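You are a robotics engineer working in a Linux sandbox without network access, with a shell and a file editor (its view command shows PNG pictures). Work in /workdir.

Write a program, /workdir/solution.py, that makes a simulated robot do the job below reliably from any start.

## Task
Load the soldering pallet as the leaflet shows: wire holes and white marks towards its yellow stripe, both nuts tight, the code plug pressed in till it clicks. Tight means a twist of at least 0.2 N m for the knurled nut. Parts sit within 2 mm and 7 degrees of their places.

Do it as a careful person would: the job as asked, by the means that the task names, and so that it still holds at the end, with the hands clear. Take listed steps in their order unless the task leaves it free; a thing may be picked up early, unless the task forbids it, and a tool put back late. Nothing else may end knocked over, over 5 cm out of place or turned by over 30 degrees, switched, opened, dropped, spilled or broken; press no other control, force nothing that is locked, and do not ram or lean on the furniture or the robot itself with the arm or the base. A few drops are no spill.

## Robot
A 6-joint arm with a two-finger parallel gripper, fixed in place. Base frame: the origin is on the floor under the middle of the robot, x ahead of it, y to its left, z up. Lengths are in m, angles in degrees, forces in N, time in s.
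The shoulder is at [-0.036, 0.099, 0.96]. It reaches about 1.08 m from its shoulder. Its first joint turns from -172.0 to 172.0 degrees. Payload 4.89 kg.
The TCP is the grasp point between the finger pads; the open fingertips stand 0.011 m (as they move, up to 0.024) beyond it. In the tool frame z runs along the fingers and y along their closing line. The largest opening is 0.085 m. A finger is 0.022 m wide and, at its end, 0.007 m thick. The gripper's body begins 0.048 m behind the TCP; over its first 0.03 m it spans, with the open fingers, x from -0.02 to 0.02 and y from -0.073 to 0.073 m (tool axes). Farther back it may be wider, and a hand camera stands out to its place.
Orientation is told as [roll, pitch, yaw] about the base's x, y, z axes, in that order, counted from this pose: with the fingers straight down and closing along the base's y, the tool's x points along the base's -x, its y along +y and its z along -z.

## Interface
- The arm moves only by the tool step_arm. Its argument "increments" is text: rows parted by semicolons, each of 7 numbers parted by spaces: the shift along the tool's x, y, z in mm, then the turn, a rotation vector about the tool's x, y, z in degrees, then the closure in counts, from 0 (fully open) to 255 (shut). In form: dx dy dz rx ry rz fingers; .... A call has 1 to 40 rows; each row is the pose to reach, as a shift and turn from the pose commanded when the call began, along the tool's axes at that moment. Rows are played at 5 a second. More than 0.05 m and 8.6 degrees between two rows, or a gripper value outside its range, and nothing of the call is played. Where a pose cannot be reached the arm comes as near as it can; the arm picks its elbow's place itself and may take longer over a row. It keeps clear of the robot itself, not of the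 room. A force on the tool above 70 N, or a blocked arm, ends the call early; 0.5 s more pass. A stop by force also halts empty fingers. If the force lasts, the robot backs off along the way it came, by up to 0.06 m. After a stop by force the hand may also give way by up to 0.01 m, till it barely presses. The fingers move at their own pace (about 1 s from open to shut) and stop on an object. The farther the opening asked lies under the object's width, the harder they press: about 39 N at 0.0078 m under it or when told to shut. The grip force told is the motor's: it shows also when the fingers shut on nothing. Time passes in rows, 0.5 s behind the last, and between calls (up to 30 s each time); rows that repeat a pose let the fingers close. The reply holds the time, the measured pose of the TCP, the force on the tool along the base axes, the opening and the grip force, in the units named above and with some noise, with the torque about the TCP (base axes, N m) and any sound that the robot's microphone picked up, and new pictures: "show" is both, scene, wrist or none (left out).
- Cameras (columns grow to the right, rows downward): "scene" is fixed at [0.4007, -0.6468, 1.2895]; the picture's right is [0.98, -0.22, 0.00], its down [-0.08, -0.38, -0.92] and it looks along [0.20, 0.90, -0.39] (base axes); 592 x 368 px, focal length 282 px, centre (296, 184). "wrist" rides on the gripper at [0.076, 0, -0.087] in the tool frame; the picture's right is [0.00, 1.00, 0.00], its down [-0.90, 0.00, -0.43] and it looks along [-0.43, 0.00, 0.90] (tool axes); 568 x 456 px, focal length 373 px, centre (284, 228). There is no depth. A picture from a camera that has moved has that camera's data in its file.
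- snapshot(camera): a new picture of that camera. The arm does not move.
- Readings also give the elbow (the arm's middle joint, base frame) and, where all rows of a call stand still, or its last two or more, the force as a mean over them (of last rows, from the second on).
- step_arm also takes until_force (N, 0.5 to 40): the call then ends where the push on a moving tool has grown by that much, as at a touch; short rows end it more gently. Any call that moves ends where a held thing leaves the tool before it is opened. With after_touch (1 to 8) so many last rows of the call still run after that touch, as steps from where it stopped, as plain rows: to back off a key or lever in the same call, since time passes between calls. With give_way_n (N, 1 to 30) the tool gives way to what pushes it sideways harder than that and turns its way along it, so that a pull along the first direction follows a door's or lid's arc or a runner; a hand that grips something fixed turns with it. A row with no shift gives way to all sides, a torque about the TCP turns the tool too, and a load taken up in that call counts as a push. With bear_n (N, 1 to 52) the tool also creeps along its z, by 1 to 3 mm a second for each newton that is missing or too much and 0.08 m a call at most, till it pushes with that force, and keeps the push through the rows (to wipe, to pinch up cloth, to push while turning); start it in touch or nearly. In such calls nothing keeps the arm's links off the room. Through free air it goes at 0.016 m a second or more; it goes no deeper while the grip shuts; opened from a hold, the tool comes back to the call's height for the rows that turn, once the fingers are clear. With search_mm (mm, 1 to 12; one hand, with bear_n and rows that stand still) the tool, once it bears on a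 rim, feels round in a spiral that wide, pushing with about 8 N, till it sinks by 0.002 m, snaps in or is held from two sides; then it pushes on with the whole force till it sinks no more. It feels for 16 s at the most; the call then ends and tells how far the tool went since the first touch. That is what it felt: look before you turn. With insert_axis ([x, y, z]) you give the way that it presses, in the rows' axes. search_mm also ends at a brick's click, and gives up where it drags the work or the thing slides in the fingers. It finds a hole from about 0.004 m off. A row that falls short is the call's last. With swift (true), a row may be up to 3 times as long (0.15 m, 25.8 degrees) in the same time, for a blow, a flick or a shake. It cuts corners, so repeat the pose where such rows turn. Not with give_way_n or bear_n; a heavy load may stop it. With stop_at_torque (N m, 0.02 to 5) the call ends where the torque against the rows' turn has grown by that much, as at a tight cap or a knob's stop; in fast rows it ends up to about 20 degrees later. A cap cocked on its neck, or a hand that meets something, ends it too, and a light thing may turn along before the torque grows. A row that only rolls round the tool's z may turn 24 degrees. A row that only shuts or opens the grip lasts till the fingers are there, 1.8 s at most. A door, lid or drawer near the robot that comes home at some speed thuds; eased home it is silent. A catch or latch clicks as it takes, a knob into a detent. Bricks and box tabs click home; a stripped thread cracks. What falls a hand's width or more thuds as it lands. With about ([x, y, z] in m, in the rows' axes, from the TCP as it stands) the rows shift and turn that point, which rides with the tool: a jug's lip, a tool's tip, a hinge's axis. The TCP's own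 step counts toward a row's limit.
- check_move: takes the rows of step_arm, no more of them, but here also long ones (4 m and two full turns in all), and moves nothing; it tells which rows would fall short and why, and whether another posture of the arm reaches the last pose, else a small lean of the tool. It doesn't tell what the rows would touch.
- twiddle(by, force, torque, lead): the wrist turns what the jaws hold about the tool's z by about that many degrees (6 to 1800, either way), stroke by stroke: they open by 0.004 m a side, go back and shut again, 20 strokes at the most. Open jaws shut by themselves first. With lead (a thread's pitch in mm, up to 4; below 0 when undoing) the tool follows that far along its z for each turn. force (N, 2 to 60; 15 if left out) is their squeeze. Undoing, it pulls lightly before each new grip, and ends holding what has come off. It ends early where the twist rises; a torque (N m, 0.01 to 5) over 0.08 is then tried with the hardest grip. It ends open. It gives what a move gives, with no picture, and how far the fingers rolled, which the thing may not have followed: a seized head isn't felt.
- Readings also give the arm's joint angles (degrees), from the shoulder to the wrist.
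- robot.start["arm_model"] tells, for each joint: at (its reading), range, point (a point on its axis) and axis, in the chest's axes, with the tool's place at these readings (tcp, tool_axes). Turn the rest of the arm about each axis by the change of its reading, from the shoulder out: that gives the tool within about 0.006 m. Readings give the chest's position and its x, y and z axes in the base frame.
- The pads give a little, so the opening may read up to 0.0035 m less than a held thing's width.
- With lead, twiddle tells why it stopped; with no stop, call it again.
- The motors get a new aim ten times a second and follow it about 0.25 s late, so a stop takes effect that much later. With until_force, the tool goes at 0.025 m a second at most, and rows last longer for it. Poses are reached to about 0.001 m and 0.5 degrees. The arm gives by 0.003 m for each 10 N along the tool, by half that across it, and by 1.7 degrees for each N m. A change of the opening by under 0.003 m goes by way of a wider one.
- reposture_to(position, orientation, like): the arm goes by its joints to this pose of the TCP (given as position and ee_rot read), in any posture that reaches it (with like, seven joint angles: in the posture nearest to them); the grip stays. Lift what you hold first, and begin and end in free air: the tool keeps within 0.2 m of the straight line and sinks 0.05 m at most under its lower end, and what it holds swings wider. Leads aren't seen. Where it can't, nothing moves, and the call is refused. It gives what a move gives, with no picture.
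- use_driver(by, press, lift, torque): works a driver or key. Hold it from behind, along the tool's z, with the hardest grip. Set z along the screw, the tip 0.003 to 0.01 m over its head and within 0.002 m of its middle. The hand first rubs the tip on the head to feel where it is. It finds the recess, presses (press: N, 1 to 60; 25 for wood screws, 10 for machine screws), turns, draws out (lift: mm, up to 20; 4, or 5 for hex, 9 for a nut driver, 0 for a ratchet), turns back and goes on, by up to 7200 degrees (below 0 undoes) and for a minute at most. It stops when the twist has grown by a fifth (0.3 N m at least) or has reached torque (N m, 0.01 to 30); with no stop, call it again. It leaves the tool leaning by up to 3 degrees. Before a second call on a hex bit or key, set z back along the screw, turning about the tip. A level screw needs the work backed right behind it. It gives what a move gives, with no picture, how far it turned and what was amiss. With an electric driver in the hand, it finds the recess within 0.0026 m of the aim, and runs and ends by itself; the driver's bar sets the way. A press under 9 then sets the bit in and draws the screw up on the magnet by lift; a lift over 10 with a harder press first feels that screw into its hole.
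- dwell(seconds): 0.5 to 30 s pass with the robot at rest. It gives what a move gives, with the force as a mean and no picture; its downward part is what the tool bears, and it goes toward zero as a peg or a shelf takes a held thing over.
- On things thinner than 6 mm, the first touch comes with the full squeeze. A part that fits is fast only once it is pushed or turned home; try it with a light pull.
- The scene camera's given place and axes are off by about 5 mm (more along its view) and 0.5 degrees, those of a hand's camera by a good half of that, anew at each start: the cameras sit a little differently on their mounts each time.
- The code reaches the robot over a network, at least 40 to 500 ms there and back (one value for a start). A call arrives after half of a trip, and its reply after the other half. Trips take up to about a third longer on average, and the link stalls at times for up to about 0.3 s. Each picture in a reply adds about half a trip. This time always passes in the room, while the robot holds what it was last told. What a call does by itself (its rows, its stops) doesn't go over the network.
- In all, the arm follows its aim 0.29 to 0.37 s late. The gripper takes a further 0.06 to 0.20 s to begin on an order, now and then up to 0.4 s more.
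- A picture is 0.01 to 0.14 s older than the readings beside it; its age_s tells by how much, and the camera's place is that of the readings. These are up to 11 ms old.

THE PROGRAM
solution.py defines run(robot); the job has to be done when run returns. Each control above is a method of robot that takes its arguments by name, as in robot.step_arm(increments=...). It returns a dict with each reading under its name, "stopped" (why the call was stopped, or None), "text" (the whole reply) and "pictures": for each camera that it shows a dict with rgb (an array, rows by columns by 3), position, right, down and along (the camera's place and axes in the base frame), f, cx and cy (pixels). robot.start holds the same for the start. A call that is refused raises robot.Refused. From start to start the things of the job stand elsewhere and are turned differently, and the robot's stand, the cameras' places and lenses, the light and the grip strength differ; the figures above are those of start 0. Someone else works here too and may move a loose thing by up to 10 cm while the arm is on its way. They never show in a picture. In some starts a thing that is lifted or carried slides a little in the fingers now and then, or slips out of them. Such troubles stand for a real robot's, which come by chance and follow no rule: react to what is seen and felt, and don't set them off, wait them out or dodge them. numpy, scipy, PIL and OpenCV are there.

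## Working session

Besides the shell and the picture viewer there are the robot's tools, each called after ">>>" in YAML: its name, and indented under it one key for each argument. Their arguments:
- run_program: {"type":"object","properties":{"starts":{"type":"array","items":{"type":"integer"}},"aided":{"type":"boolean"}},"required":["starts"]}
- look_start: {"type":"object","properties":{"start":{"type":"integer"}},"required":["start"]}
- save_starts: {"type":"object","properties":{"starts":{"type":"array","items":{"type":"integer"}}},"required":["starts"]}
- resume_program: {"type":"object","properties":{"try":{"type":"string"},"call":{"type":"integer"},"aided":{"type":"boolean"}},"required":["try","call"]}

Start 0 reads:
clock: 0.0
position: [0.3314, 0.4515, 1.0182]
ee_rot: [0.0, 0.1, 0.0]
wrist_force: [-0.4, 0.0, 0.3]
wrist_torque: [0.0, -0.03, -0.02]
finger_gap: 0.0854
grip_force: 0.1
joint angles: [44.2, 5.1, 0.0, 103.2, 108.2, 90.0, 44.2]
elbow: [0.0833, 0.0288, 1.3816]
chest position: [-0.0001, -0.0, 0.96]
chest axes: [[1.0, 0.0, 0.0], [0.0, 1.0, 0.0], [0.0, 0.0, 1.0]]
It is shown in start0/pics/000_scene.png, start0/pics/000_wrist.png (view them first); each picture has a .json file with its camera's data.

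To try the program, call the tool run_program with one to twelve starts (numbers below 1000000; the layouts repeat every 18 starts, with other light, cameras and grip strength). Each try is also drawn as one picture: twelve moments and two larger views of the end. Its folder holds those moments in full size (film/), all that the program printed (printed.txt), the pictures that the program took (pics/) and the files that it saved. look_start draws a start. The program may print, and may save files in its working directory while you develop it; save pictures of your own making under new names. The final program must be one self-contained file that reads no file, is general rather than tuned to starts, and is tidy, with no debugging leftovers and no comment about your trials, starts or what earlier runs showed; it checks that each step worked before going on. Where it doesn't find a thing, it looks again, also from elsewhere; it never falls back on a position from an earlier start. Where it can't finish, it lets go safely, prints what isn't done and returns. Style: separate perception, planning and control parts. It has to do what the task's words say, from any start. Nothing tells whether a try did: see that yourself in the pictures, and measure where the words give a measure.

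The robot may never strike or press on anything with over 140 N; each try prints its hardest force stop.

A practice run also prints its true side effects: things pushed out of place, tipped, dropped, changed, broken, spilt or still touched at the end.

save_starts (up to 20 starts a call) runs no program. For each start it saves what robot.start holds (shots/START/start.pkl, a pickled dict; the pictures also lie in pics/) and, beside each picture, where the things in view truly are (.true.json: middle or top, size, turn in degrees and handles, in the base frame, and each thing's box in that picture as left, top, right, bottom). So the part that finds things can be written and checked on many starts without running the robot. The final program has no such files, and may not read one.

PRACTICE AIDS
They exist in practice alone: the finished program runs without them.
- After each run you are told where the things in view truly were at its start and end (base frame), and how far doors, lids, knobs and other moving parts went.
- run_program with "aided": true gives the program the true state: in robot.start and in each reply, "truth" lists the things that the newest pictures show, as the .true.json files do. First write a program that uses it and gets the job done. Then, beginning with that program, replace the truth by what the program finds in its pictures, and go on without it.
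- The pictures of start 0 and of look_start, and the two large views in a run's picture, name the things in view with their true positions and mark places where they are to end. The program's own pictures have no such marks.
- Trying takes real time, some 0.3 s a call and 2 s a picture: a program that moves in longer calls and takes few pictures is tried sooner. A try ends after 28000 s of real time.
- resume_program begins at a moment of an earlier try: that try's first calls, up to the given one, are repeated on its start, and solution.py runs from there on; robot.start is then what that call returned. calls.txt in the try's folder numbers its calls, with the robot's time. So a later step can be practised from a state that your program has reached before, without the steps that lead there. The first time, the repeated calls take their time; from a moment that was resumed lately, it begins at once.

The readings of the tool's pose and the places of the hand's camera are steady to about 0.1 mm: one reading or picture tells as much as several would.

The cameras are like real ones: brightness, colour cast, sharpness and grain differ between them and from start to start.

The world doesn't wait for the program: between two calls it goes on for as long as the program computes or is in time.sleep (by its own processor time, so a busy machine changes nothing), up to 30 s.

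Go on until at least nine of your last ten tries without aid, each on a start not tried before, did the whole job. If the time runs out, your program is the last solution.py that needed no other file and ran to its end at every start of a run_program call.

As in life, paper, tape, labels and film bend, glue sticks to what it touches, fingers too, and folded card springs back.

```bash
cd /workdir; ls -laR . | head -50; cat start0/pics/*.json
```

```text
.:
total 16
drwxr-xr-x  4 agent agent 4096 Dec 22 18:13 .
drwxr-xr-x 22 root  root  4096 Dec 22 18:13 ..
drwxr-xr-x  2 agent agent 4096 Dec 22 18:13 pics
drwxr-xr-x  3 agent agent 4096 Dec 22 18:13 start0

./pics:
total 8
drwxr-xr-x 2 agent agent 4096 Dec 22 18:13 .
drwxr-xr-x 4 agent agent 4096 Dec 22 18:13 ..

./start0:
total 12
drwxr-xr-x 3 agent agent 4096 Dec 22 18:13 .
drwxr-xr-x 4 agent agent 4096 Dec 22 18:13 ..
drwxr-xr-x 2 agent agent 4096 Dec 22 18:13 pics

./start0/pics:
total 640
drwxr-xr-x 2 agent agent   4096 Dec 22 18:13 .
drwxr-xr-x 3 agent agent   4096 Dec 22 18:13 ..
-rw-r--r-- 1 agent agent    197 Jan  1  1970 000_scene.json
-rw-r--r-- 1 agent agent 292583 Jan  1  1970 000_scene.png
-rw-r--r-- 1 agent agent    197 Jan  1  1970 000_wrist.json
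-rw-r--r-- 1 agent agent 342459 Jan  1  1970 000_wrist.png
{"position": [0.4007, -0.6468, 1.2895], "right": [0.9764, -0.216, 0.0], "down": [-0.0832, -0.376, -0.9229], "along": [0.1993, 0.9011, -0.3851], "f": 281.9, "cx": 296.0, "cy": 184.0, "age_s": 0.045}{"position": [0.2556, 0.4511, 1.1053], "right": [-0.0001, 1.0, -0.0005], "down": [0.9031, 0.0002, 0.4295], "along": [0.4295, -0.0005, -0.9031], "f": 373.4, "cx": 284.0, "cy": 228.0, "age_s": 0.049}
```

View /workdir/start0/pics/000_scene.png

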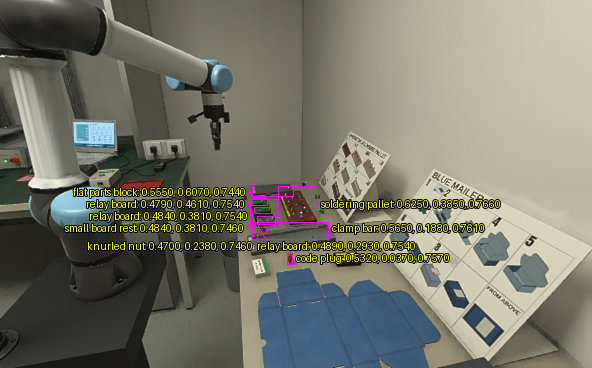

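View /workdir/start0/pics/000_wrist.png

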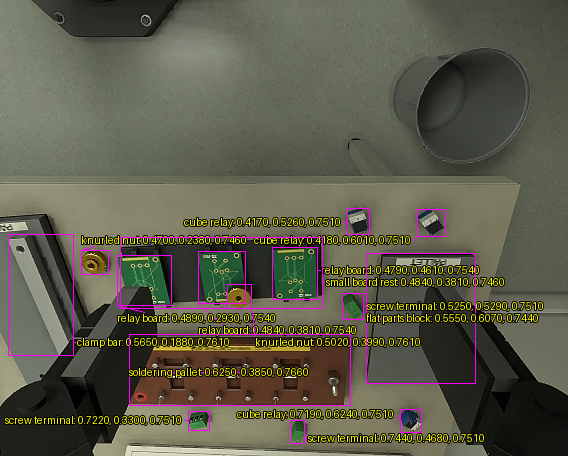

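>>> save_starts:
  starts: [0,1,2,3,4,5,6,7,8,9,10,11,12,13,14,15,16,17]

```text
shots/0: start.pkl, pics/000_scene.true.json, pics/000_wrist.true.json
shots/1: start.pkl, pics/000_scene.true.json, pics/000_wrist.true.json
shots/2: start.pkl, pics/000_scene.true.json, pics/000_wrist.true.json
shots/3: start.pkl, pics/000_scene.true.json, pics/000_wrist.true.json
shots/4: start.pkl, pics/000_scene.true.json, pics/000_wrist.true.json
shots/5: start.pkl, pics/000_scene.true.json, pics/000_wrist.true.json
shots/6: start.pkl, pics/000_scene.true.json, pics/000_wrist.true.json
shots/7: start.pkl, pics/000_scene.true.json, pics/000_wrist.true.json
shots/8: start.pkl, pics/000_scene.true.json, pics/000_wrist.true.json
shots/9: start.pkl, pics/000_scene.true.json, pics/000_wrist.true.json
shots/10: start.pkl, pics/000_scene.true.json, pics/000_wrist.true.json
shots/11: start.pkl, pics/000_scene.true.json, pics/000_wrist.true.json
shots/12: start.pkl, pics/000_scene.true.json, pics/000_wrist.true.json
shots/13: start.pkl, pics/000_scene.true.json, pics/000_wrist.true.json
shots/14: start.pkl, pics/000_scene.true.json, pics/000_wrist.true.json
shots/15: start.pkl, pics/000_scene.true.json, pics/000_wrist.true.json
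shots/16: start.pkl, pics/000_scene.true.json, pics/000_wrist.true.json
shots/17: start.pkl, pics/000_scene.true.json, pics/000_wrist.true.json
```

```bash
cd /workdir; nproc; free -g; python3 -c "import numpy, scipy, cv2, PIL, sys; print(sys.version, numpy.__version__, scipy.__version__, cv2.__version__, PIL.__version__)"; pip list 2>/dev/null
```

```text
2
               total        used        free      shared  buff/cache   available
Mem:               3           0           3           0           0           3
Swap:              0           0           0
3.13.15 (main, Aug  5 2026, 12:25:43) [GCC 15.3.0] 2.3.5 1.16.1 4.12.0 12.3.0
```

```bash
cd /workdir; ls shots/0 shots/0/pics; cat shots/0/pics/000_wrist.true.json; echo; cat shots/0/pics/000_scene.true.json; python3 -c "
import pickle
d=pickle.load(open('shots/0/start.pkl','rb'))
for k,v in d.items():
    if k=='pictures':
        for c,p in v.items(): print(c,{a:(b if a!='rgb' else b.shape) for a,b in p.items()})
    else: print(k,v)
"
```

```text
shots/0:
pics
start.pkl

shots/0/pics:
000_scene.json
000_scene.png
000_scene.true.json
000_wrist.json
000_wrist.png
000_wrist.true.json
{"time_s": 0.0, "things": [{"name": "screw terminal", "centre": [0.525, 0.529, 0.751], "size": [0.023, 0.012, 0.022], "yaw": 36.0, "tilt": 0, "foot_top_z": [0.74, 0.762], "box": [342, 293, 363, 319]}, {"name": "cube relay", "centre": [0.417, 0.526, 0.751], "size": [0.016, 0.019, 0.022], "yaw": -71.0, "tilt": 0, "foot_top_z": [0.74, 0.762], "box": [347, 208, 369, 234]}, {"name": "relay board", "centre": [0.479, 0.461, 0.754], "size": [0.046, 0.064, 0.002], "yaw": -87.0, "tilt": 0, "foot_top_z": [0.753, 0.755], "box": [272, 247, 317, 299]}, {"name": "screw terminal", "centre": [0.744, 0.468, 0.751], "size": [0.023, 0.012, 0.022], "yaw":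 165.0, "tilt": 0, "foot_top_z": [0.74, 0.762], "box": [291, 420, 304, 443]}, {"name": "cube relay", "centre": [0.418, 0.601, 0.751], "size": [0.016, 0.019, 0.022], "yaw": -53.0, "tilt": 0, "foot_top_z": [0.74, 0.762], "box": [417, 209, 444, 236]}, {"name": "relay board", "centre": [0.484, 0.381, 0.754], "size": [0.046, 0.064, 0.002], "yaw": 93.0, "tilt": 0, "foot_top_z": [0.753, 0.755], "box": [198, 251, 245, 303]}, {"name": "screw terminal", "centre": [0.722, 0.33, 0.751], "size": [0.023, 0.012, 0.022], "yaw": -72.0, "tilt": 0, "foot_top_z": [0.74, 0.762], "box": [188, 411, 209, 430]}, {"name": "cube relay", "centre": [0.719, 0.624, 0.751], "size": [0.016, 0.019, 0.022], "yaw": 153.0, "tilt": 0, "foot_top_z": [0.74, 0.762], "box": [400, 409, 421, 432]}, {"name": "relay board", "centre": [0.489, 0.293, 0.754], "size": [0.046, 0.064, 0.002], "yaw": -86.0, "tilt": 0, "foot_top_z": [0.753, 0.755], "box": [117, 255, 171, 305]}, {"name": "clamp bar", "centre": [0.565, 0.188, 0.761], "size": [0.272, 0.018, 0.012], "yaw": 5.0, "tilt": 0, "foot_top_z": [0.755, 0.767], "box": [8, 234, 73, 355]}, {"name": "knurled nut", "centre": [0.502, 0.399, 0.761], "size": [0.026, 0.026, 0.013], "yaw": -146.0, "tilt": 0, "foot_top_z": [0.754, 0.768], "box": [227, 284, 251, 308]}, {"name": "knurled nut", "centre": [0.47, 0.238, 0.746], "size": [0.026, 0.026, 0.013], "yaw": 103.0, "tilt": 180, "foot_top_z": [0.74, 0.753], "box": [81, 250, 108, 274]}, {"name": "code plug", "centre": [0.532, 0.037, 0.757], "size": [0.015, 0.015, 0.034], "yaw": 43.0, "tilt": 0, "foot_top_z": [0.74, 0.774]}, {"name": "small board rest", "centre": [0.484, 0.381, 0.746], "size": [0.22, 0.076, 0.013], "yaw": -87.0, "tilt": 0, "foot_top_z": [0.74, 0.753], "box": [120, 237, 322, 308]}, {"name": "flat parts block", "centre":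 [0.555, 0.607, 0.744], "size": [0.1, 0.19, 0.008], "yaw": -90.0, "tilt": 0, "foot_top_z": [0.74, 0.748], "box": [366, 253, 475, 383]}, {"name": "soldering pallet", "centre": [0.625, 0.385, 0.766], "size": [0.284, 0.104, 0.052], "yaw": -90.0, "tilt": 0, "foot_top_z": [0.74, 0.792], "box": [129, 334, 350, 405]}]}
{"time_s": 0.0, "things": [{"name": "screw terminal", "centre": [0.525, 0.529, 0.751], "size": [0.023, 0.012, 0.022], "yaw": 36.0, "tilt": 0, "foot_top_z": [0.74, 0.762]}, {"name": "cube relay", "centre": [0.417, 0.526, 0.751], "size": [0.016, 0.019, 0.022], "yaw": -71.0, "tilt": 0, "foot_top_z": [0.74, 0.762]}, {"name": "relay board", "centre": [0.479, 0.461, 0.754], "size": [0.046, 0.064, 0.002], "yaw": -87.0, "tilt": 0, "foot_top_z": [0.753, 0.755], "box": [251, 198, 267, 205]}, {"name": "screw terminal", "centre": [0.744, 0.468, 0.751], "size": [0.023, 0.012, 0.022], "yaw": 165.0, "tilt": 0, "foot_top_z": [0.74, 0.762]}, {"name": "cube relay", "centre": [0.418, 0.601, 0.751], "size": [0.016, 0.019, 0.022], "yaw": -53.0, "tilt": 0, "foot_top_z": [0.74, 0.762]}, {"name": "relay board", "centre": [0.484, 0.381, 0.754], "size": [0.046, 0.064, 0.002], "yaw": 93.0, "tilt": 0, "foot_top_z": [0.753, 0.755], "box": [254, 207, 271, 213]}, {"name": "screw terminal", "centre": [0.722, 0.33, 0.751], "size": [0.023, 0.012, 0.022], "yaw": -72.0, "tilt": 0, "foot_top_z": [0.74, 0.762]}, {"name": "cube relay", "centre": [0.719, 0.624, 0.751], "size": [0.016, 0.019, 0.022], "yaw": 153.0, "tilt": 0, "foot_top_z": [0.74, 0.762]}, {"name": "relay board", "centre": [0.489, 0.293, 0.754], "size": [0.046, 0.064, 0.002], "yaw": -86.0, "tilt": 0, "foot_top_z": [0.753, 0.755], "box": [257, 216, 275, 224]}, {"name": "clamp bar", "centre": [0.565, 0.188, 0.761], "size": [0.272, 0.018, 0.012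], "yaw": 5.0, "tilt": 0, "foot_top_z": [0.755, 0.767], "box": [252, 222, 328, 239]}, {"name": "knurled nut", "centre": [0.502, 0.399, 0.761], "size": [0.026, 0.026, 0.013], "yaw": -146.0, "tilt": 0, "foot_top_z": [0.754, 0.768]}, {"name": "knurled nut", "centre": [0.47, 0.238, 0.746], "size": [0.026, 0.026, 0.013], "yaw": 103.0, "tilt": 180, "foot_top_z": [0.74, 0.753], "box": [259, 227, 266, 233]}, {"name": "code plug", "centre": [0.532, 0.037, 0.757], "size": [0.015, 0.015, 0.034], "yaw": 43.0, "tilt": 0, "foot_top_z": [0.74, 0.774], "box": [287, 253, 292, 264]}, {"name": "small board rest", "centre": [0.484, 0.381, 0.746], "size": [0.22, 0.076, 0.013], "yaw": -87.0, "tilt": 0, "foot_top_z": [0.74, 0.753], "box": [250, 199, 277, 227]}, {"name": "flat parts block", "centre": [0.555, 0.607, 0.744], "size": [0.1, 0.19, 0.008], "yaw": -90.0, "tilt": 0, "foot_top_z": [0.74, 0.748], "box": [252, 183, 293, 196]}, {"name": "soldering pallet", "centre": [0.625, 0.385, 0.766], "size": [0.284, 0.104, 0.052], "yaw": -90.0, "tilt": 0, "foot_top_z": [0.74, 0.792], "box": [278, 186, 317, 227]}]}stopped None
text clock: 0.0
position: [0.3314, 0.4515, 1.0182]
ee_rot: [0.0, 0.1, 0.0]
wrist_force: [-0.4, 0.0, 0.3]
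wrist_torque: [0.0, -0.03, -0.02]
finger_gap: 0.0854
grip_force: 0.1
joint angles: [44.2, 5.1, 0.0, 103.2, 108.2, 90.0, 44.2]
elbow: [0.0833, 0.0288, 1.3816]
chest position: [-0.0001, -0.0, 0.96]
chest axes: [[1.0, 0.0, 0.0], [0.0, 1.0, 0.0], [0.0, 0.0, 1.0]]
clock 0.0
position [0.3314, 0.4515, 1.0182]
ee_rot [0.0, 0.1, 0.0]
wrist_force [-0.4, 0.0, 0.3]
wrist_torque [0.0, -0.03, -0.02]
finger_gap 0.0854
grip_force 0.1
joint angles [44.2, 5.1, 0.0, 103.2, 108.2, 90.0, 44.2]
elbow [0.0833, 0.0288, 1.3816]
chest position [-0.0001, -0.0, 0.96]
chest axes [[1.0, 0.0, 0.0], [0.0, 1.0, 0.0], [0.0, 0.0, 1.0]]
scene {'position': array([ 0.4007, -0.6468,  1.2895]), 'right': array([ 0.9764, -0.216 ,  0.    ]), 'down': array([-0.0832, -0.376 , -0.9229]), 'along': array([ 0.1993,  0.9011, -0.3851]), 'f': 281.9, 'cx': 296.0, 'cy': 184.0, 'age_s': 0.045, 'rgb': (368, 592, 3)}
wrist {'position': array([0.2556, 0.4511, 1.1053]), 'right': array([-1.e-04,  1.e+00, -5.e-04]), 'down': array([9.031e-01, 2.000e-04, 4.295e-01]), 'along': array([ 4.295e-01, -5.000e-04, -9.031e-01]), 'f': 373.4, 'cx': 284.0, 'cy': 228.0, 'age_s': 0.049, 'rgb': (456, 568, 3)}
arm_model {'at': [44.22, 5.09, 0.0, 103.21, 108.22, 89.95, 44.2], 'range': [[-170.0, 170.0], [-95.0, 112.0], [0.0, 0.0], [2.0, 164.0], [-66.0, 273.0], [-170.0, 170.0], [-175.0, 175.0]], 'point': [[0.06, 0.0, 0.0], [-0.0362, 0.0989, 0.0], [-0.0362, 0.0989, 0.0], [0.0821, 0.0313, 0.4233], [0.3489, 0.2909, 0.3003], [0.2603, 0.3819, 0.3003], [0.3318, 0.4516, 0.2001]], 'axis': [[0.0, 0.0, 1.0], [-0.6974, 0.7167, 0.0], [0.0, 0.0, 0.0], [-0.6974, 0.7167, 0.0], [0.6974, -0.7167, 0.0], [-0.7167, -0.6974, 0.0014], [-0.0016, -0.0004, -1.0]], 'slides': [False, False, False, False, False, False, False], 'tcp': [0.3316, 0.4515, 0.0581], 'tool_axes': [[-1.0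, -0.0003, 0.0016], [-0.0003, 1.0, -0.0004], [-0.0016, -0.0004, -1.0]]}
```

```bash
cd /workdir; mkdir -p dev view; cat > dev/montage.py <<'E'
import sys, cv2, numpy as np
def montage(files, cols, out, scale=1.0, labels=True):
    ims=[cv2.imread(f) if isinstance(f,str) else f for f in files]
    ims=[cv2.resize(i,None,fx=scale,fy=scale,interpolation=cv2.INTER_CUBIC if scale>1 else cv2.INTER_AREA) for i in ims]
    h=max(i.shape[0] for i in ims); w=max(i.shape[1] for i in ims)
    rows=(len(ims)+cols-1)//cols
    M=np.zeros((rows*h,cols*w,3),np.uint8)
    for k,i in enumerate(ims):
        M[k//cols*h:k//cols*h+i.shape[0],k%cols*w:k%cols*w+i.shape[1]]=i
        if labels and isinstance(files[k],str): cv2.putText(M,files[k][-30:],(k%cols*w+3,k//cols*h+12),0,0.4,(0,255,255),1)
    cv2.imwrite(out,M)
if __name__=='__main__':
    montage(sys.argv[4:],int(sys.argv[2]),sys.argv[1],float(sys.argv[3]))
E
python3 dev/montage.py view/a.png 3 1 shots/{0,1,2,3,4,5,6,7,8}/pics/000_wrist.png
python3 dev/montage.py view/b.png 3 1 shots/{0,1,2,3,4,5,6,7,8}/pics/000_scene.png
python3 - <<'E'
import json,pickle
for s in range(18):
    d=pickle.load(open(f'shots/{s}/start.pkl','rb'))
    print('==',s,d['position'],d['ee_rot'],d['chest position'],d['joint angles'],d['pictures']['wrist']['f'],d['pictures']['scene']['position'])
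    t=json.load(open(f'shots/{s}/pics/000_wrist.true.json'))['things']
    print('  ', '; '.join(f"{x['name']} {x['centre']} y{x['yaw']:.0f} t{x['tilt']}" for x in sorted(t,key=lambda x:x['name']) if x['name'] in('soldering pallet','clamp bar','code plug','small board rest','flat parts block','knurled nut')))
E
```

```text
== 0 [0.3314, 0.4515, 1.0182] [0.0, 0.1, 0.0] [-0.0001, -0.0, 0.96] [44.2, 5.1, 0.0, 103.2, 108.2, 90.0, 44.2] 373.4 [ 0.4007 -0.6468  1.2895]
   clamp bar [0.565, 0.188, 0.761] y5 t0; code plug [0.532, 0.037, 0.757] y43 t0; flat parts block [0.555, 0.607, 0.744] y-90 t0; knurled nut [0.502, 0.399, 0.761] y-146 t0; knurled nut [0.47, 0.238, 0.746] y103 t180; small board rest [0.484, 0.381, 0.746] y-87 t0; soldering pallet [0.625, 0.385, 0.766] y-90 t0
== 1 [0.4369, -0.1301, 1.0717] [0.0, 0.0, 0.0] [-0.0, -0.0001, 0.96] [-38.7, -15.4, 0.0, 113.6, 98.3, 90.0, -38.7] 373.4 [0.0525 0.649  1.449 ]
   clamp bar [0.721, 0.077, 0.749] y-8 t90; code plug [0.815, 0.266, 0.757] y-131 t0; knurled nut [0.553, 0.101, 0.751] y144 t55; knurled nut [0.493, 0.289, 0.746] y-96 t0
== 2 [0.5498, 0.1078, 1.0222] [0.0, 0.0, 0.0] [0.0, -0.0, 0.9598] [-3.1, 1.4, 0.0, 106.5, 107.9, 90.0, -3.1] 373.4 [ 0.2221 -0.6473  1.4502]
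   clamp bar [0.486, 0.259, 0.761] y-3 t0; code plug [0.619, 0.327, 0.757] y-21 t0; knurled nut [0.297, 0.307, 0.746] y-143 t0
== 3 [0.4244, 0.2038, 1.0023] [0.0, 0.0, 0.0] [-0.0001, 0.0001, 0.9601] [10.5, -9.9, 0.0, 120.0, 110.1, 90.0, 10.5] 373.4 [0.4    0.4992 1.4479]
   clamp bar [0.643, 0.072, 0.756] y65 t4; code plug [0.709, 0.29, 0.757] y-27 t0; knurled nut [0.669, 0.245, 0.752] y5 t68; knurled nut [0.541, 0.252, 0.746] y95 t0
== 4 [0.1991, 0.4607, 1.0425] [0.0, 0.0, 0.0] [-0.0, 0.0001, 0.96] [57.0, -2.3, 0.0, 107.1, 104.8, 90.0, 57.0] 373.4 [ 0.3996 -0.6465  1.2902]
   clamp bar [0.581, 0.238, 0.761] y0 t0; code plug [0.467, 0.289, 0.757] y-156 t0; knurled nut [0.745, 0.183, 0.746] y115 t0; knurled nut [0.522, 0.28, 0.746] y-34 t0; small board rest [0.512, 0.473, 0.746] y-88 t0
== 5 [0.4921, -0.0618, 1.002] [0.0, 0.0, 0.0] [0.0, -0.0001, 0.96] [-26.0, -7.0, 0.0, 117.5, 110.6, 90.0, -26.0] 373.4 [0.0516 0.6476 1.2892]
   clamp bar [0.706, -0.011, 0.746] y168 t0; code plug [0.447, 0.178, 0.757] y64 t0; knurled nut [0.45, 0.1, 0.746] y65 t0; knurled nut [0.646, 0.135, 0.761] y174 t0
== 6 [0.0685, 0.541, 0.9918] [0.0, 0.0, 0.0] [0.0001, -0.0001, 0.96] [74.8, 8.2, 0.0, 103.8, 112.0, 90.0, 74.8] 373.4 [ 0.05   -0.6465  1.2907]
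   clamp bar [0.412, 0.117, 0.76] y115 t30; code plug [0.544, 0.111, 0.757] y-125 t0; small board rest [0.414, 0.434, 0.746] y-93 t0
== 7 [0.3696, 0.2686, 1.0206] [0.0, 0.1, 0.0] [-0.0001, -0.0, 0.96] [21.8, -12.0, 0.0, 118.7, 106.7, 90.0, 21.8] 373.4 [0.4001 0.4989 1.448 ]
   clamp bar [0.516, 0.425, 0.749] y76 t90; code plug [0.699, -0.032, 0.757] y-123 t0; knurled nut [0.648, 0.015, 0.746] y-18 t0; knurled nut [0.821, 0.361, 0.746] y102 t0; small board rest [0.576, 0.342, 0.746] y-104 t0
== 8 [0.1317, 0.6201, 0.9846] [0.0, 0.0, 0.0] [0.0002, -0.0001, 0.9601] [71.0, 19.4, 0.0, 90.6, 110.0, 90.0, 71.0] 373.4 [ 0.4016 -0.4976  1.4492]
   clamp bar [0.693, 0.299, 0.761] y0 t0
== 9 [0.5679, -0.0066, 1.0649] [0.0, 0.0, 0.0] [0.0, -0.0001, 0.96] [-16.0, 0.8, 0.0, 100.7, 101.5, 90.0, -16.0] 373.4 [ 0.2194 -0.4975  1.4488]
   clamp bar [0.454, 0.353, 0.761] y-107 t0; knurled nut [0.539, 0.119, 0.746] y131 t180; knurled nut [0.636, 0.076, 0.749] y119 t33
== 10 [0.3704, 0.2779, 1.0362] [0.0, 0.1, 0.0] [0.0002, -0.0001, 0.9599] [23.1, -11.5, 0.0, 116.0, 104.4, 90.0, 23.0] 373.4 [ 0.0497 -0.4973  1.2891]
   clamp bar [0.563, 0.096, 0.756] y86 t4; code plug [0.72, 0.442, 0.757] y-161 t0; knurled nut [0.716, 0.267, 0.75] y-115 t41; knurled nut [0.485, 0.471, 0.761] y60 t0; small board rest [0.467, 0.406, 0.746] y-89 t0; soldering pallet [0.625, 0.435, 0.766] y-90 t0
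== 11 [0.3237, 0.5142, 0.9852] [0.0, 0.0, 0.0] [-0.0001, 0.0002, 0.96] [49.4, 13.4, 0.0, 98.5, 111.9, 90.0, 49.4] 373.4 [ 0.052  -0.4981  1.4492]
   clamp bar [0.72, 0.099, 0.761] y-1 t0; flat parts block [0.636, 0.553, 0.744] y-89 t0; small board rest [0.535, 0.335, 0.746] y-90 t0
== 12 [0.5409, 0.1473, 1.0138] [0.1, 0.0, 0.0] [-0.0001, 0.0001, 0.96] [1.5, 1.9, 0.0, 107.3, 109.2, 89.9, 1.5] 373.4 [ 0.0504 -0.647   1.2894]
   clamp bar [0.444, 0.221, 0.761] y-84 t0; code plug [0.495, 0.17, 0.757] y143 t0; knurled nut [0.399, -0.042, 0.762] y26 t0; knurled nut [0.464, 0.001, 0.746] y144 t0; small board rest [0.426, 0.295, 0.746] y-89 t0; soldering pallet [0.575, 0.285, 0.766] y-90 t0
== 13 [0.5692, 0.2691, 1.0446] [0.0, 0.0, 0.0] [-0.0001, 0.0, 0.96] [14.4, 10.7, 0.0, 92.8, 103.4, 90.0, 14.5] 373.4 [0.0527 0.5009 1.4487]
   clamp bar [0.583, 0.194, 0.761] y5 t0; code plug [0.403, 0.215, 0.757] y132 t0; knurled nut [0.489, 0.064, 0.746] y-56 t0; knurled nut [0.545, 0.366, 0.746] y-85 t0; small board rest [0.485, 0.385, 0.746] y-90 t0; soldering pallet [0.625, 0.385, 0.766] y-90 t0
== 14 [0.2089, 0.5774, 1.0841] [0.0, 0.0, 0.0] [0.0, -0.0, 0.9601] [62.6, 12.5, 0.0, 84.6, 97.1, 90.0, 62.6] 373.4 [ 0.4021 -0.6479  1.4495]
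   clamp bar [0.727, -0.007, 0.746] y-1 t0; code plug [0.464, 0.195, 0.757] y28 t0
== 15 [0.5059, 0.1212, 1.0721] [0.0, 0.0, 0.0] [-0.0001, 0.0002, 0.9599] [-1.7, -5.9, 0.0, 106.0, 100.1, 90.0, -1.7] 373.4 [ 0.2207 -0.6468  1.4495]
   clamp bar [0.666, 0.122, 0.761] y-6 t0; code plug [0.791, 0.195, 0.757] y-26 t0; small board rest [0.548, 0.339, 0.746] y-80 t0; soldering pallet [0.675, 0.335, 0.766] y-90 t0
== 16 [0.5918, -0.1042, 0.9816] [0.0, 0.0, 0.0] [-0.0003, 0.0002, 0.9602] [-25.4, 8.9, 0.0, 104.6, 113.5, 90.0, -25.4] 373.4 [0.2229 0.6496 1.2893]
   clamp bar [0.526, 0.224, 0.761] y91 t0; code plug [0.588, 0.25, 0.757] y-102 t0; knurled nut [0.713, 0.093, 0.746] y36 t0; knurled nut [0.613, 0.085, 0.746] y-131 t0
== 17 [0.5498, 0.1079, 0.9991] [0.0, 0.0, 0.0] [-0.0001, -0.0, 0.96] [-3.0, 2.5, 0.0, 109.0, 111.5, 90.0, -3.0] 373.4 [0.4018 0.4997 1.4483]
   clamp bar [0.567, 0.123, 0.761] y-87 t63; code plug [0.728, 0.049, 0.757] y94 t0; knurled nut [0.595, 0.317, 0.749] y-173 t37; knurled nut [0.516, 0.409, 0.746] y71 t0
```

View /workdir/view/a.png

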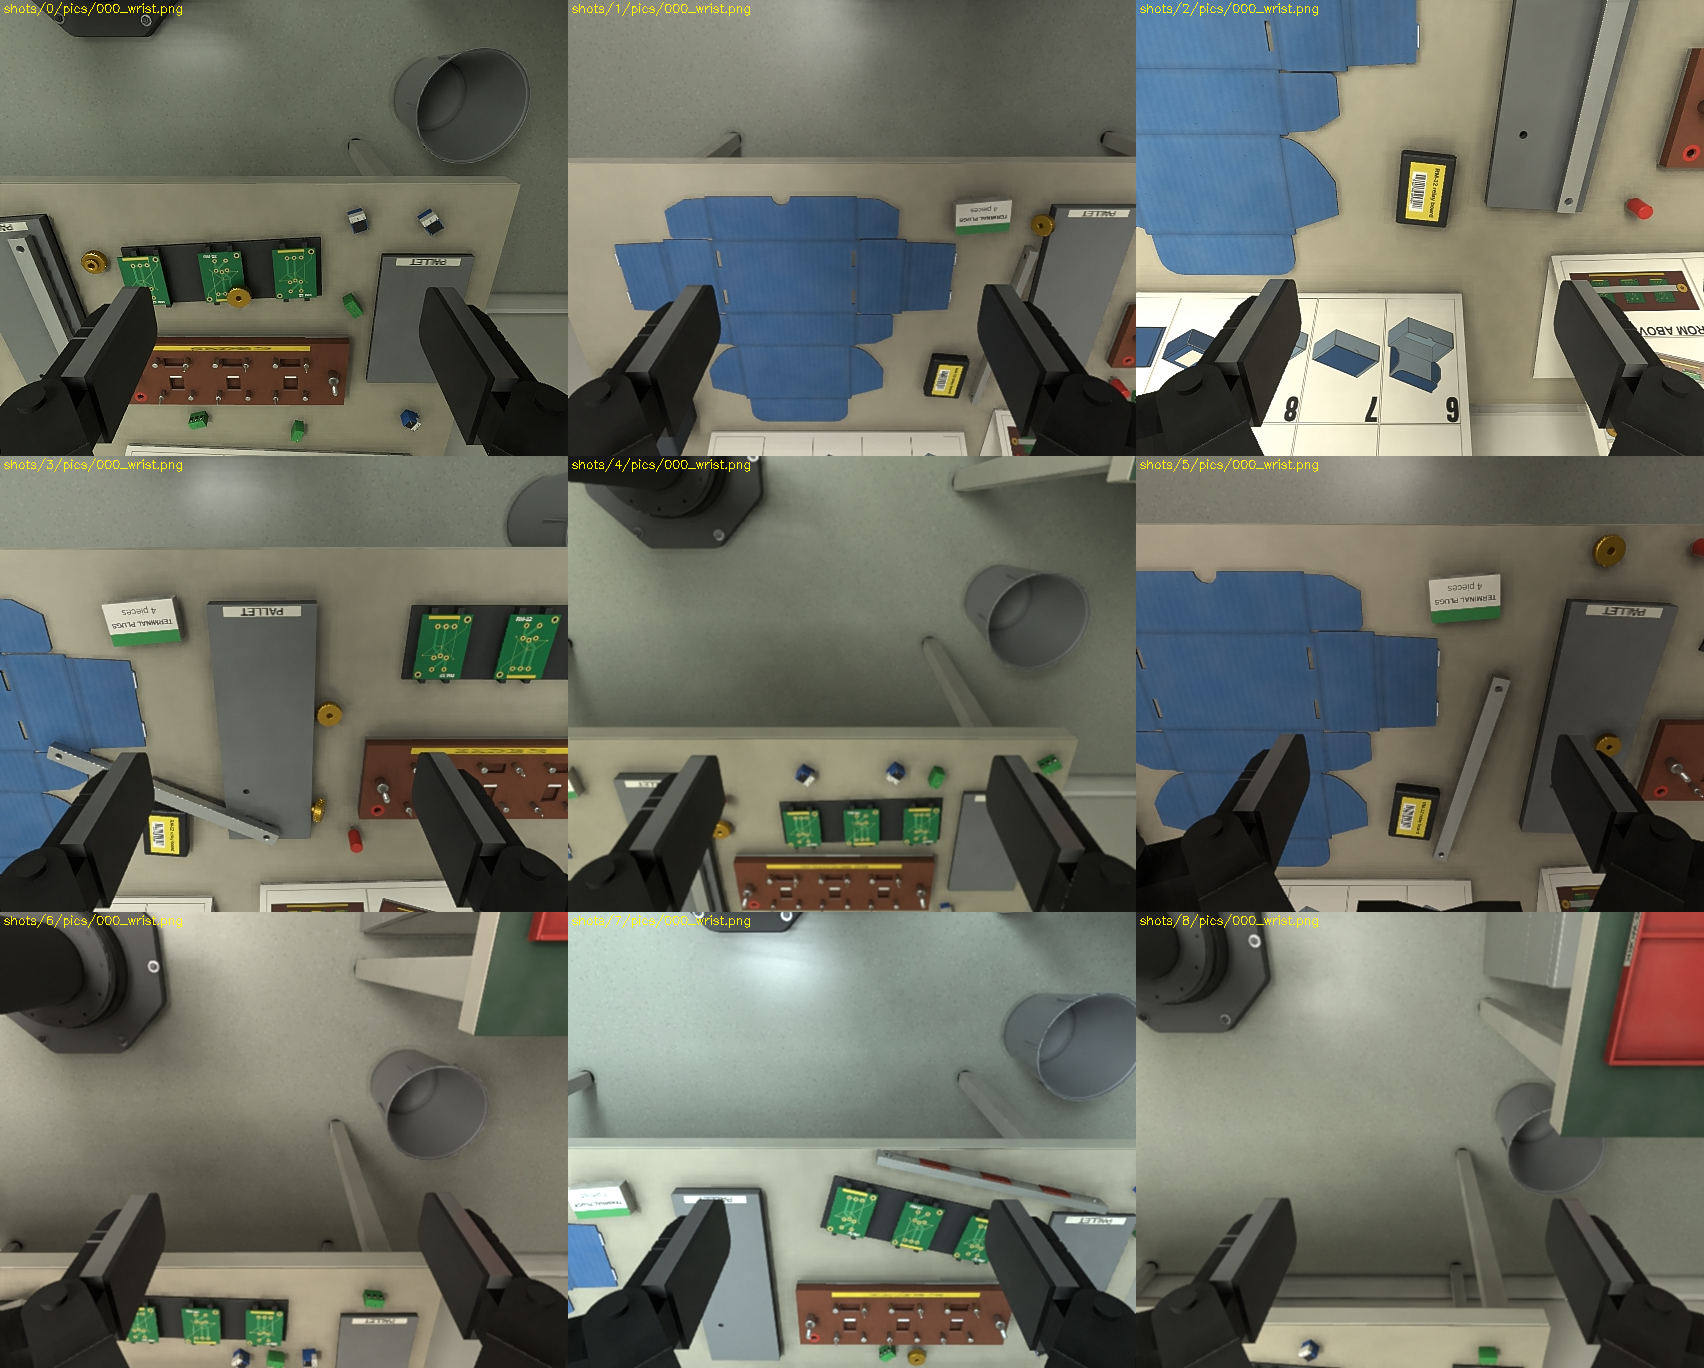

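View /workdir/view/b.png

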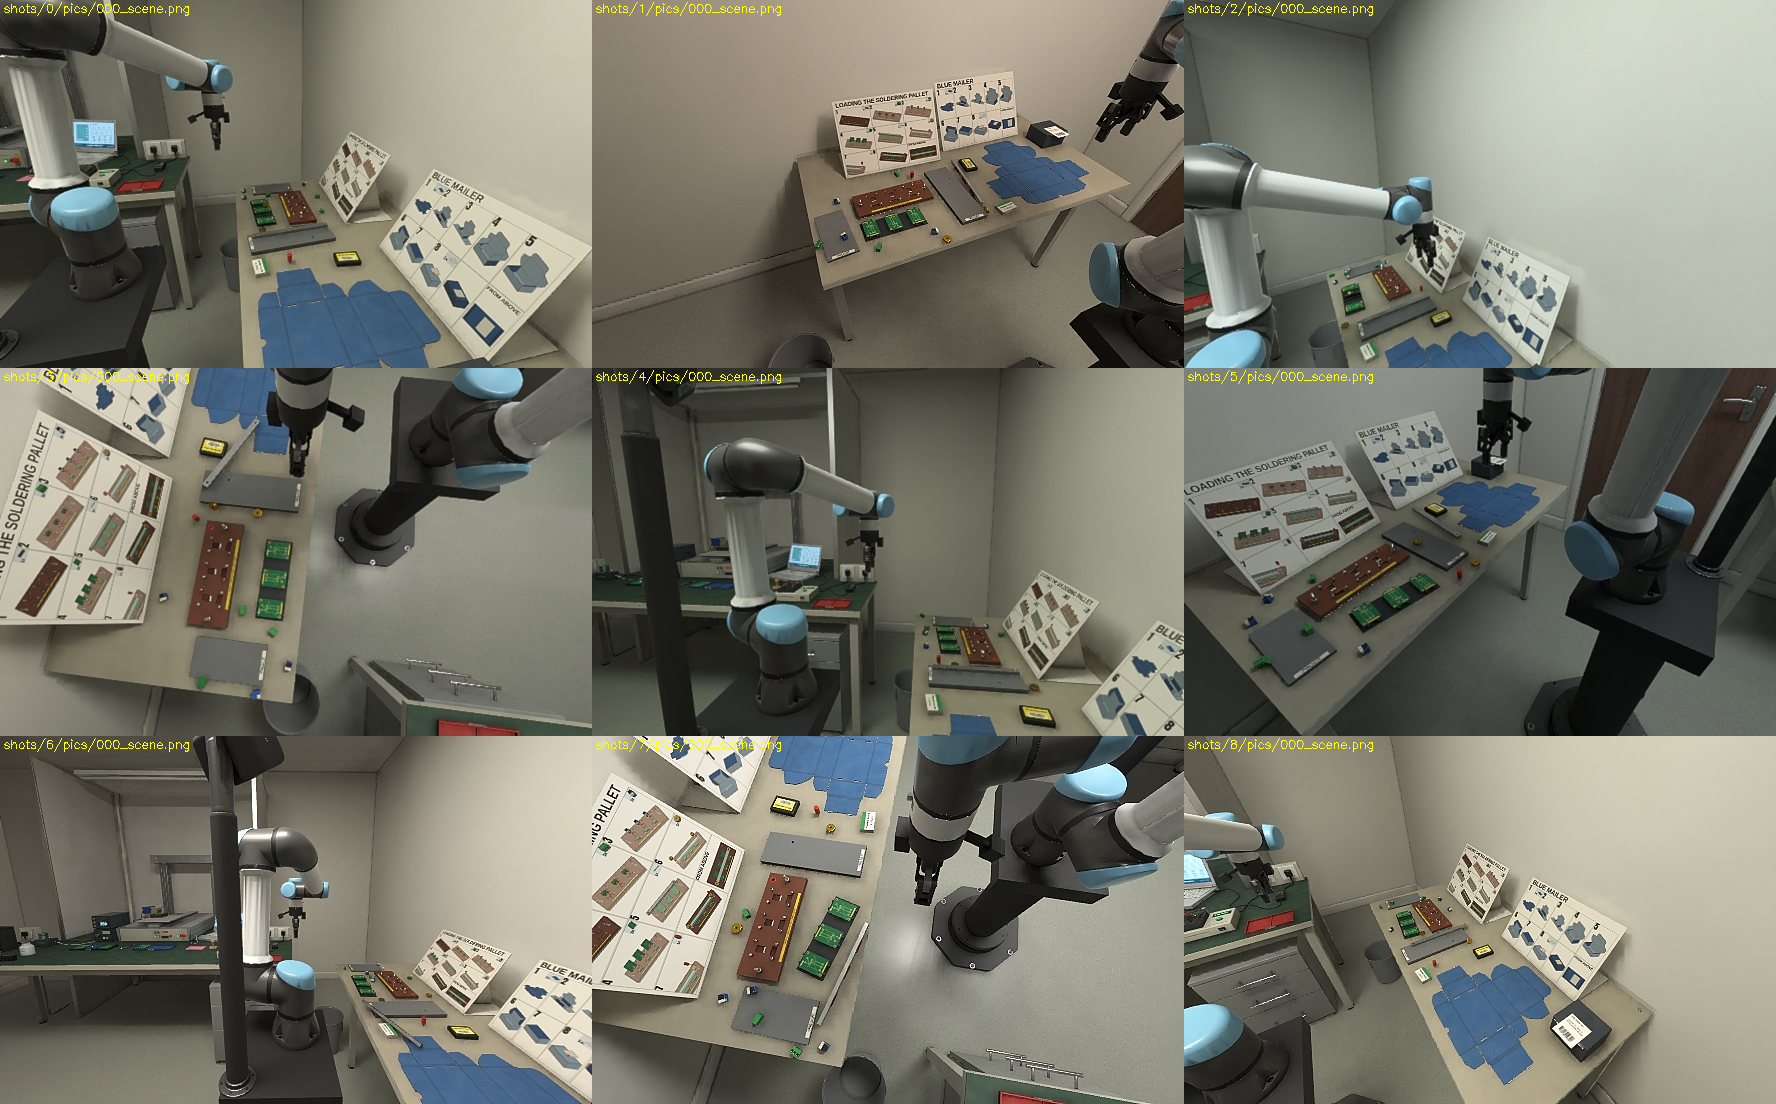

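```bash
cd /workdir; python3 - <<'E'
import json,pickle
for s in range(18):
    t=json.load(open(f'shots/{s}/pics/000_wrist.true.json'))['things']+json.load(open(f'shots/{s}/pics/000_scene.true.json'))['things']
    seen={}
    for x in t: seen[(x['name'],tuple(x['centre']))]=x
    print('==',s)
    names=sorted(set(k[0] for k in seen))
    for n in names:
        print('   ',n, '; '.join(f"{x['centre']} y{x['yaw']:.0f} t{x['tilt']}" for k,x in seen.items() if k[0]==n))
E
```

```text
== 0
    clamp bar [0.565, 0.188, 0.761] y5 t0
    code plug [0.532, 0.037, 0.757] y43 t0
    cube relay [0.417, 0.526, 0.751] y-71 t0; [0.418, 0.601, 0.751] y-53 t0; [0.719, 0.624, 0.751] y153 t0
    flat parts block [0.555, 0.607, 0.744] y-90 t0
    knurled nut [0.502, 0.399, 0.761] y-146 t0; [0.47, 0.238, 0.746] y103 t180
    relay board [0.479, 0.461, 0.754] y-87 t0; [0.484, 0.381, 0.754] y93 t0; [0.489, 0.293, 0.754] y-86 t0
    screw terminal [0.525, 0.529, 0.751] y36 t0; [0.744, 0.468, 0.751] y165 t0; [0.722, 0.33, 0.751] y-72 t0
    small board rest [0.484, 0.381, 0.746] y-87 t0
    soldering pallet [0.625, 0.385, 0.766] y-90 t0
== 1Traceback (most recent call last):
  File "<stdin>", line 9, in <module>
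  File "<stdin>", line 9, in <genexpr>
KeyError: 'yaw'
```

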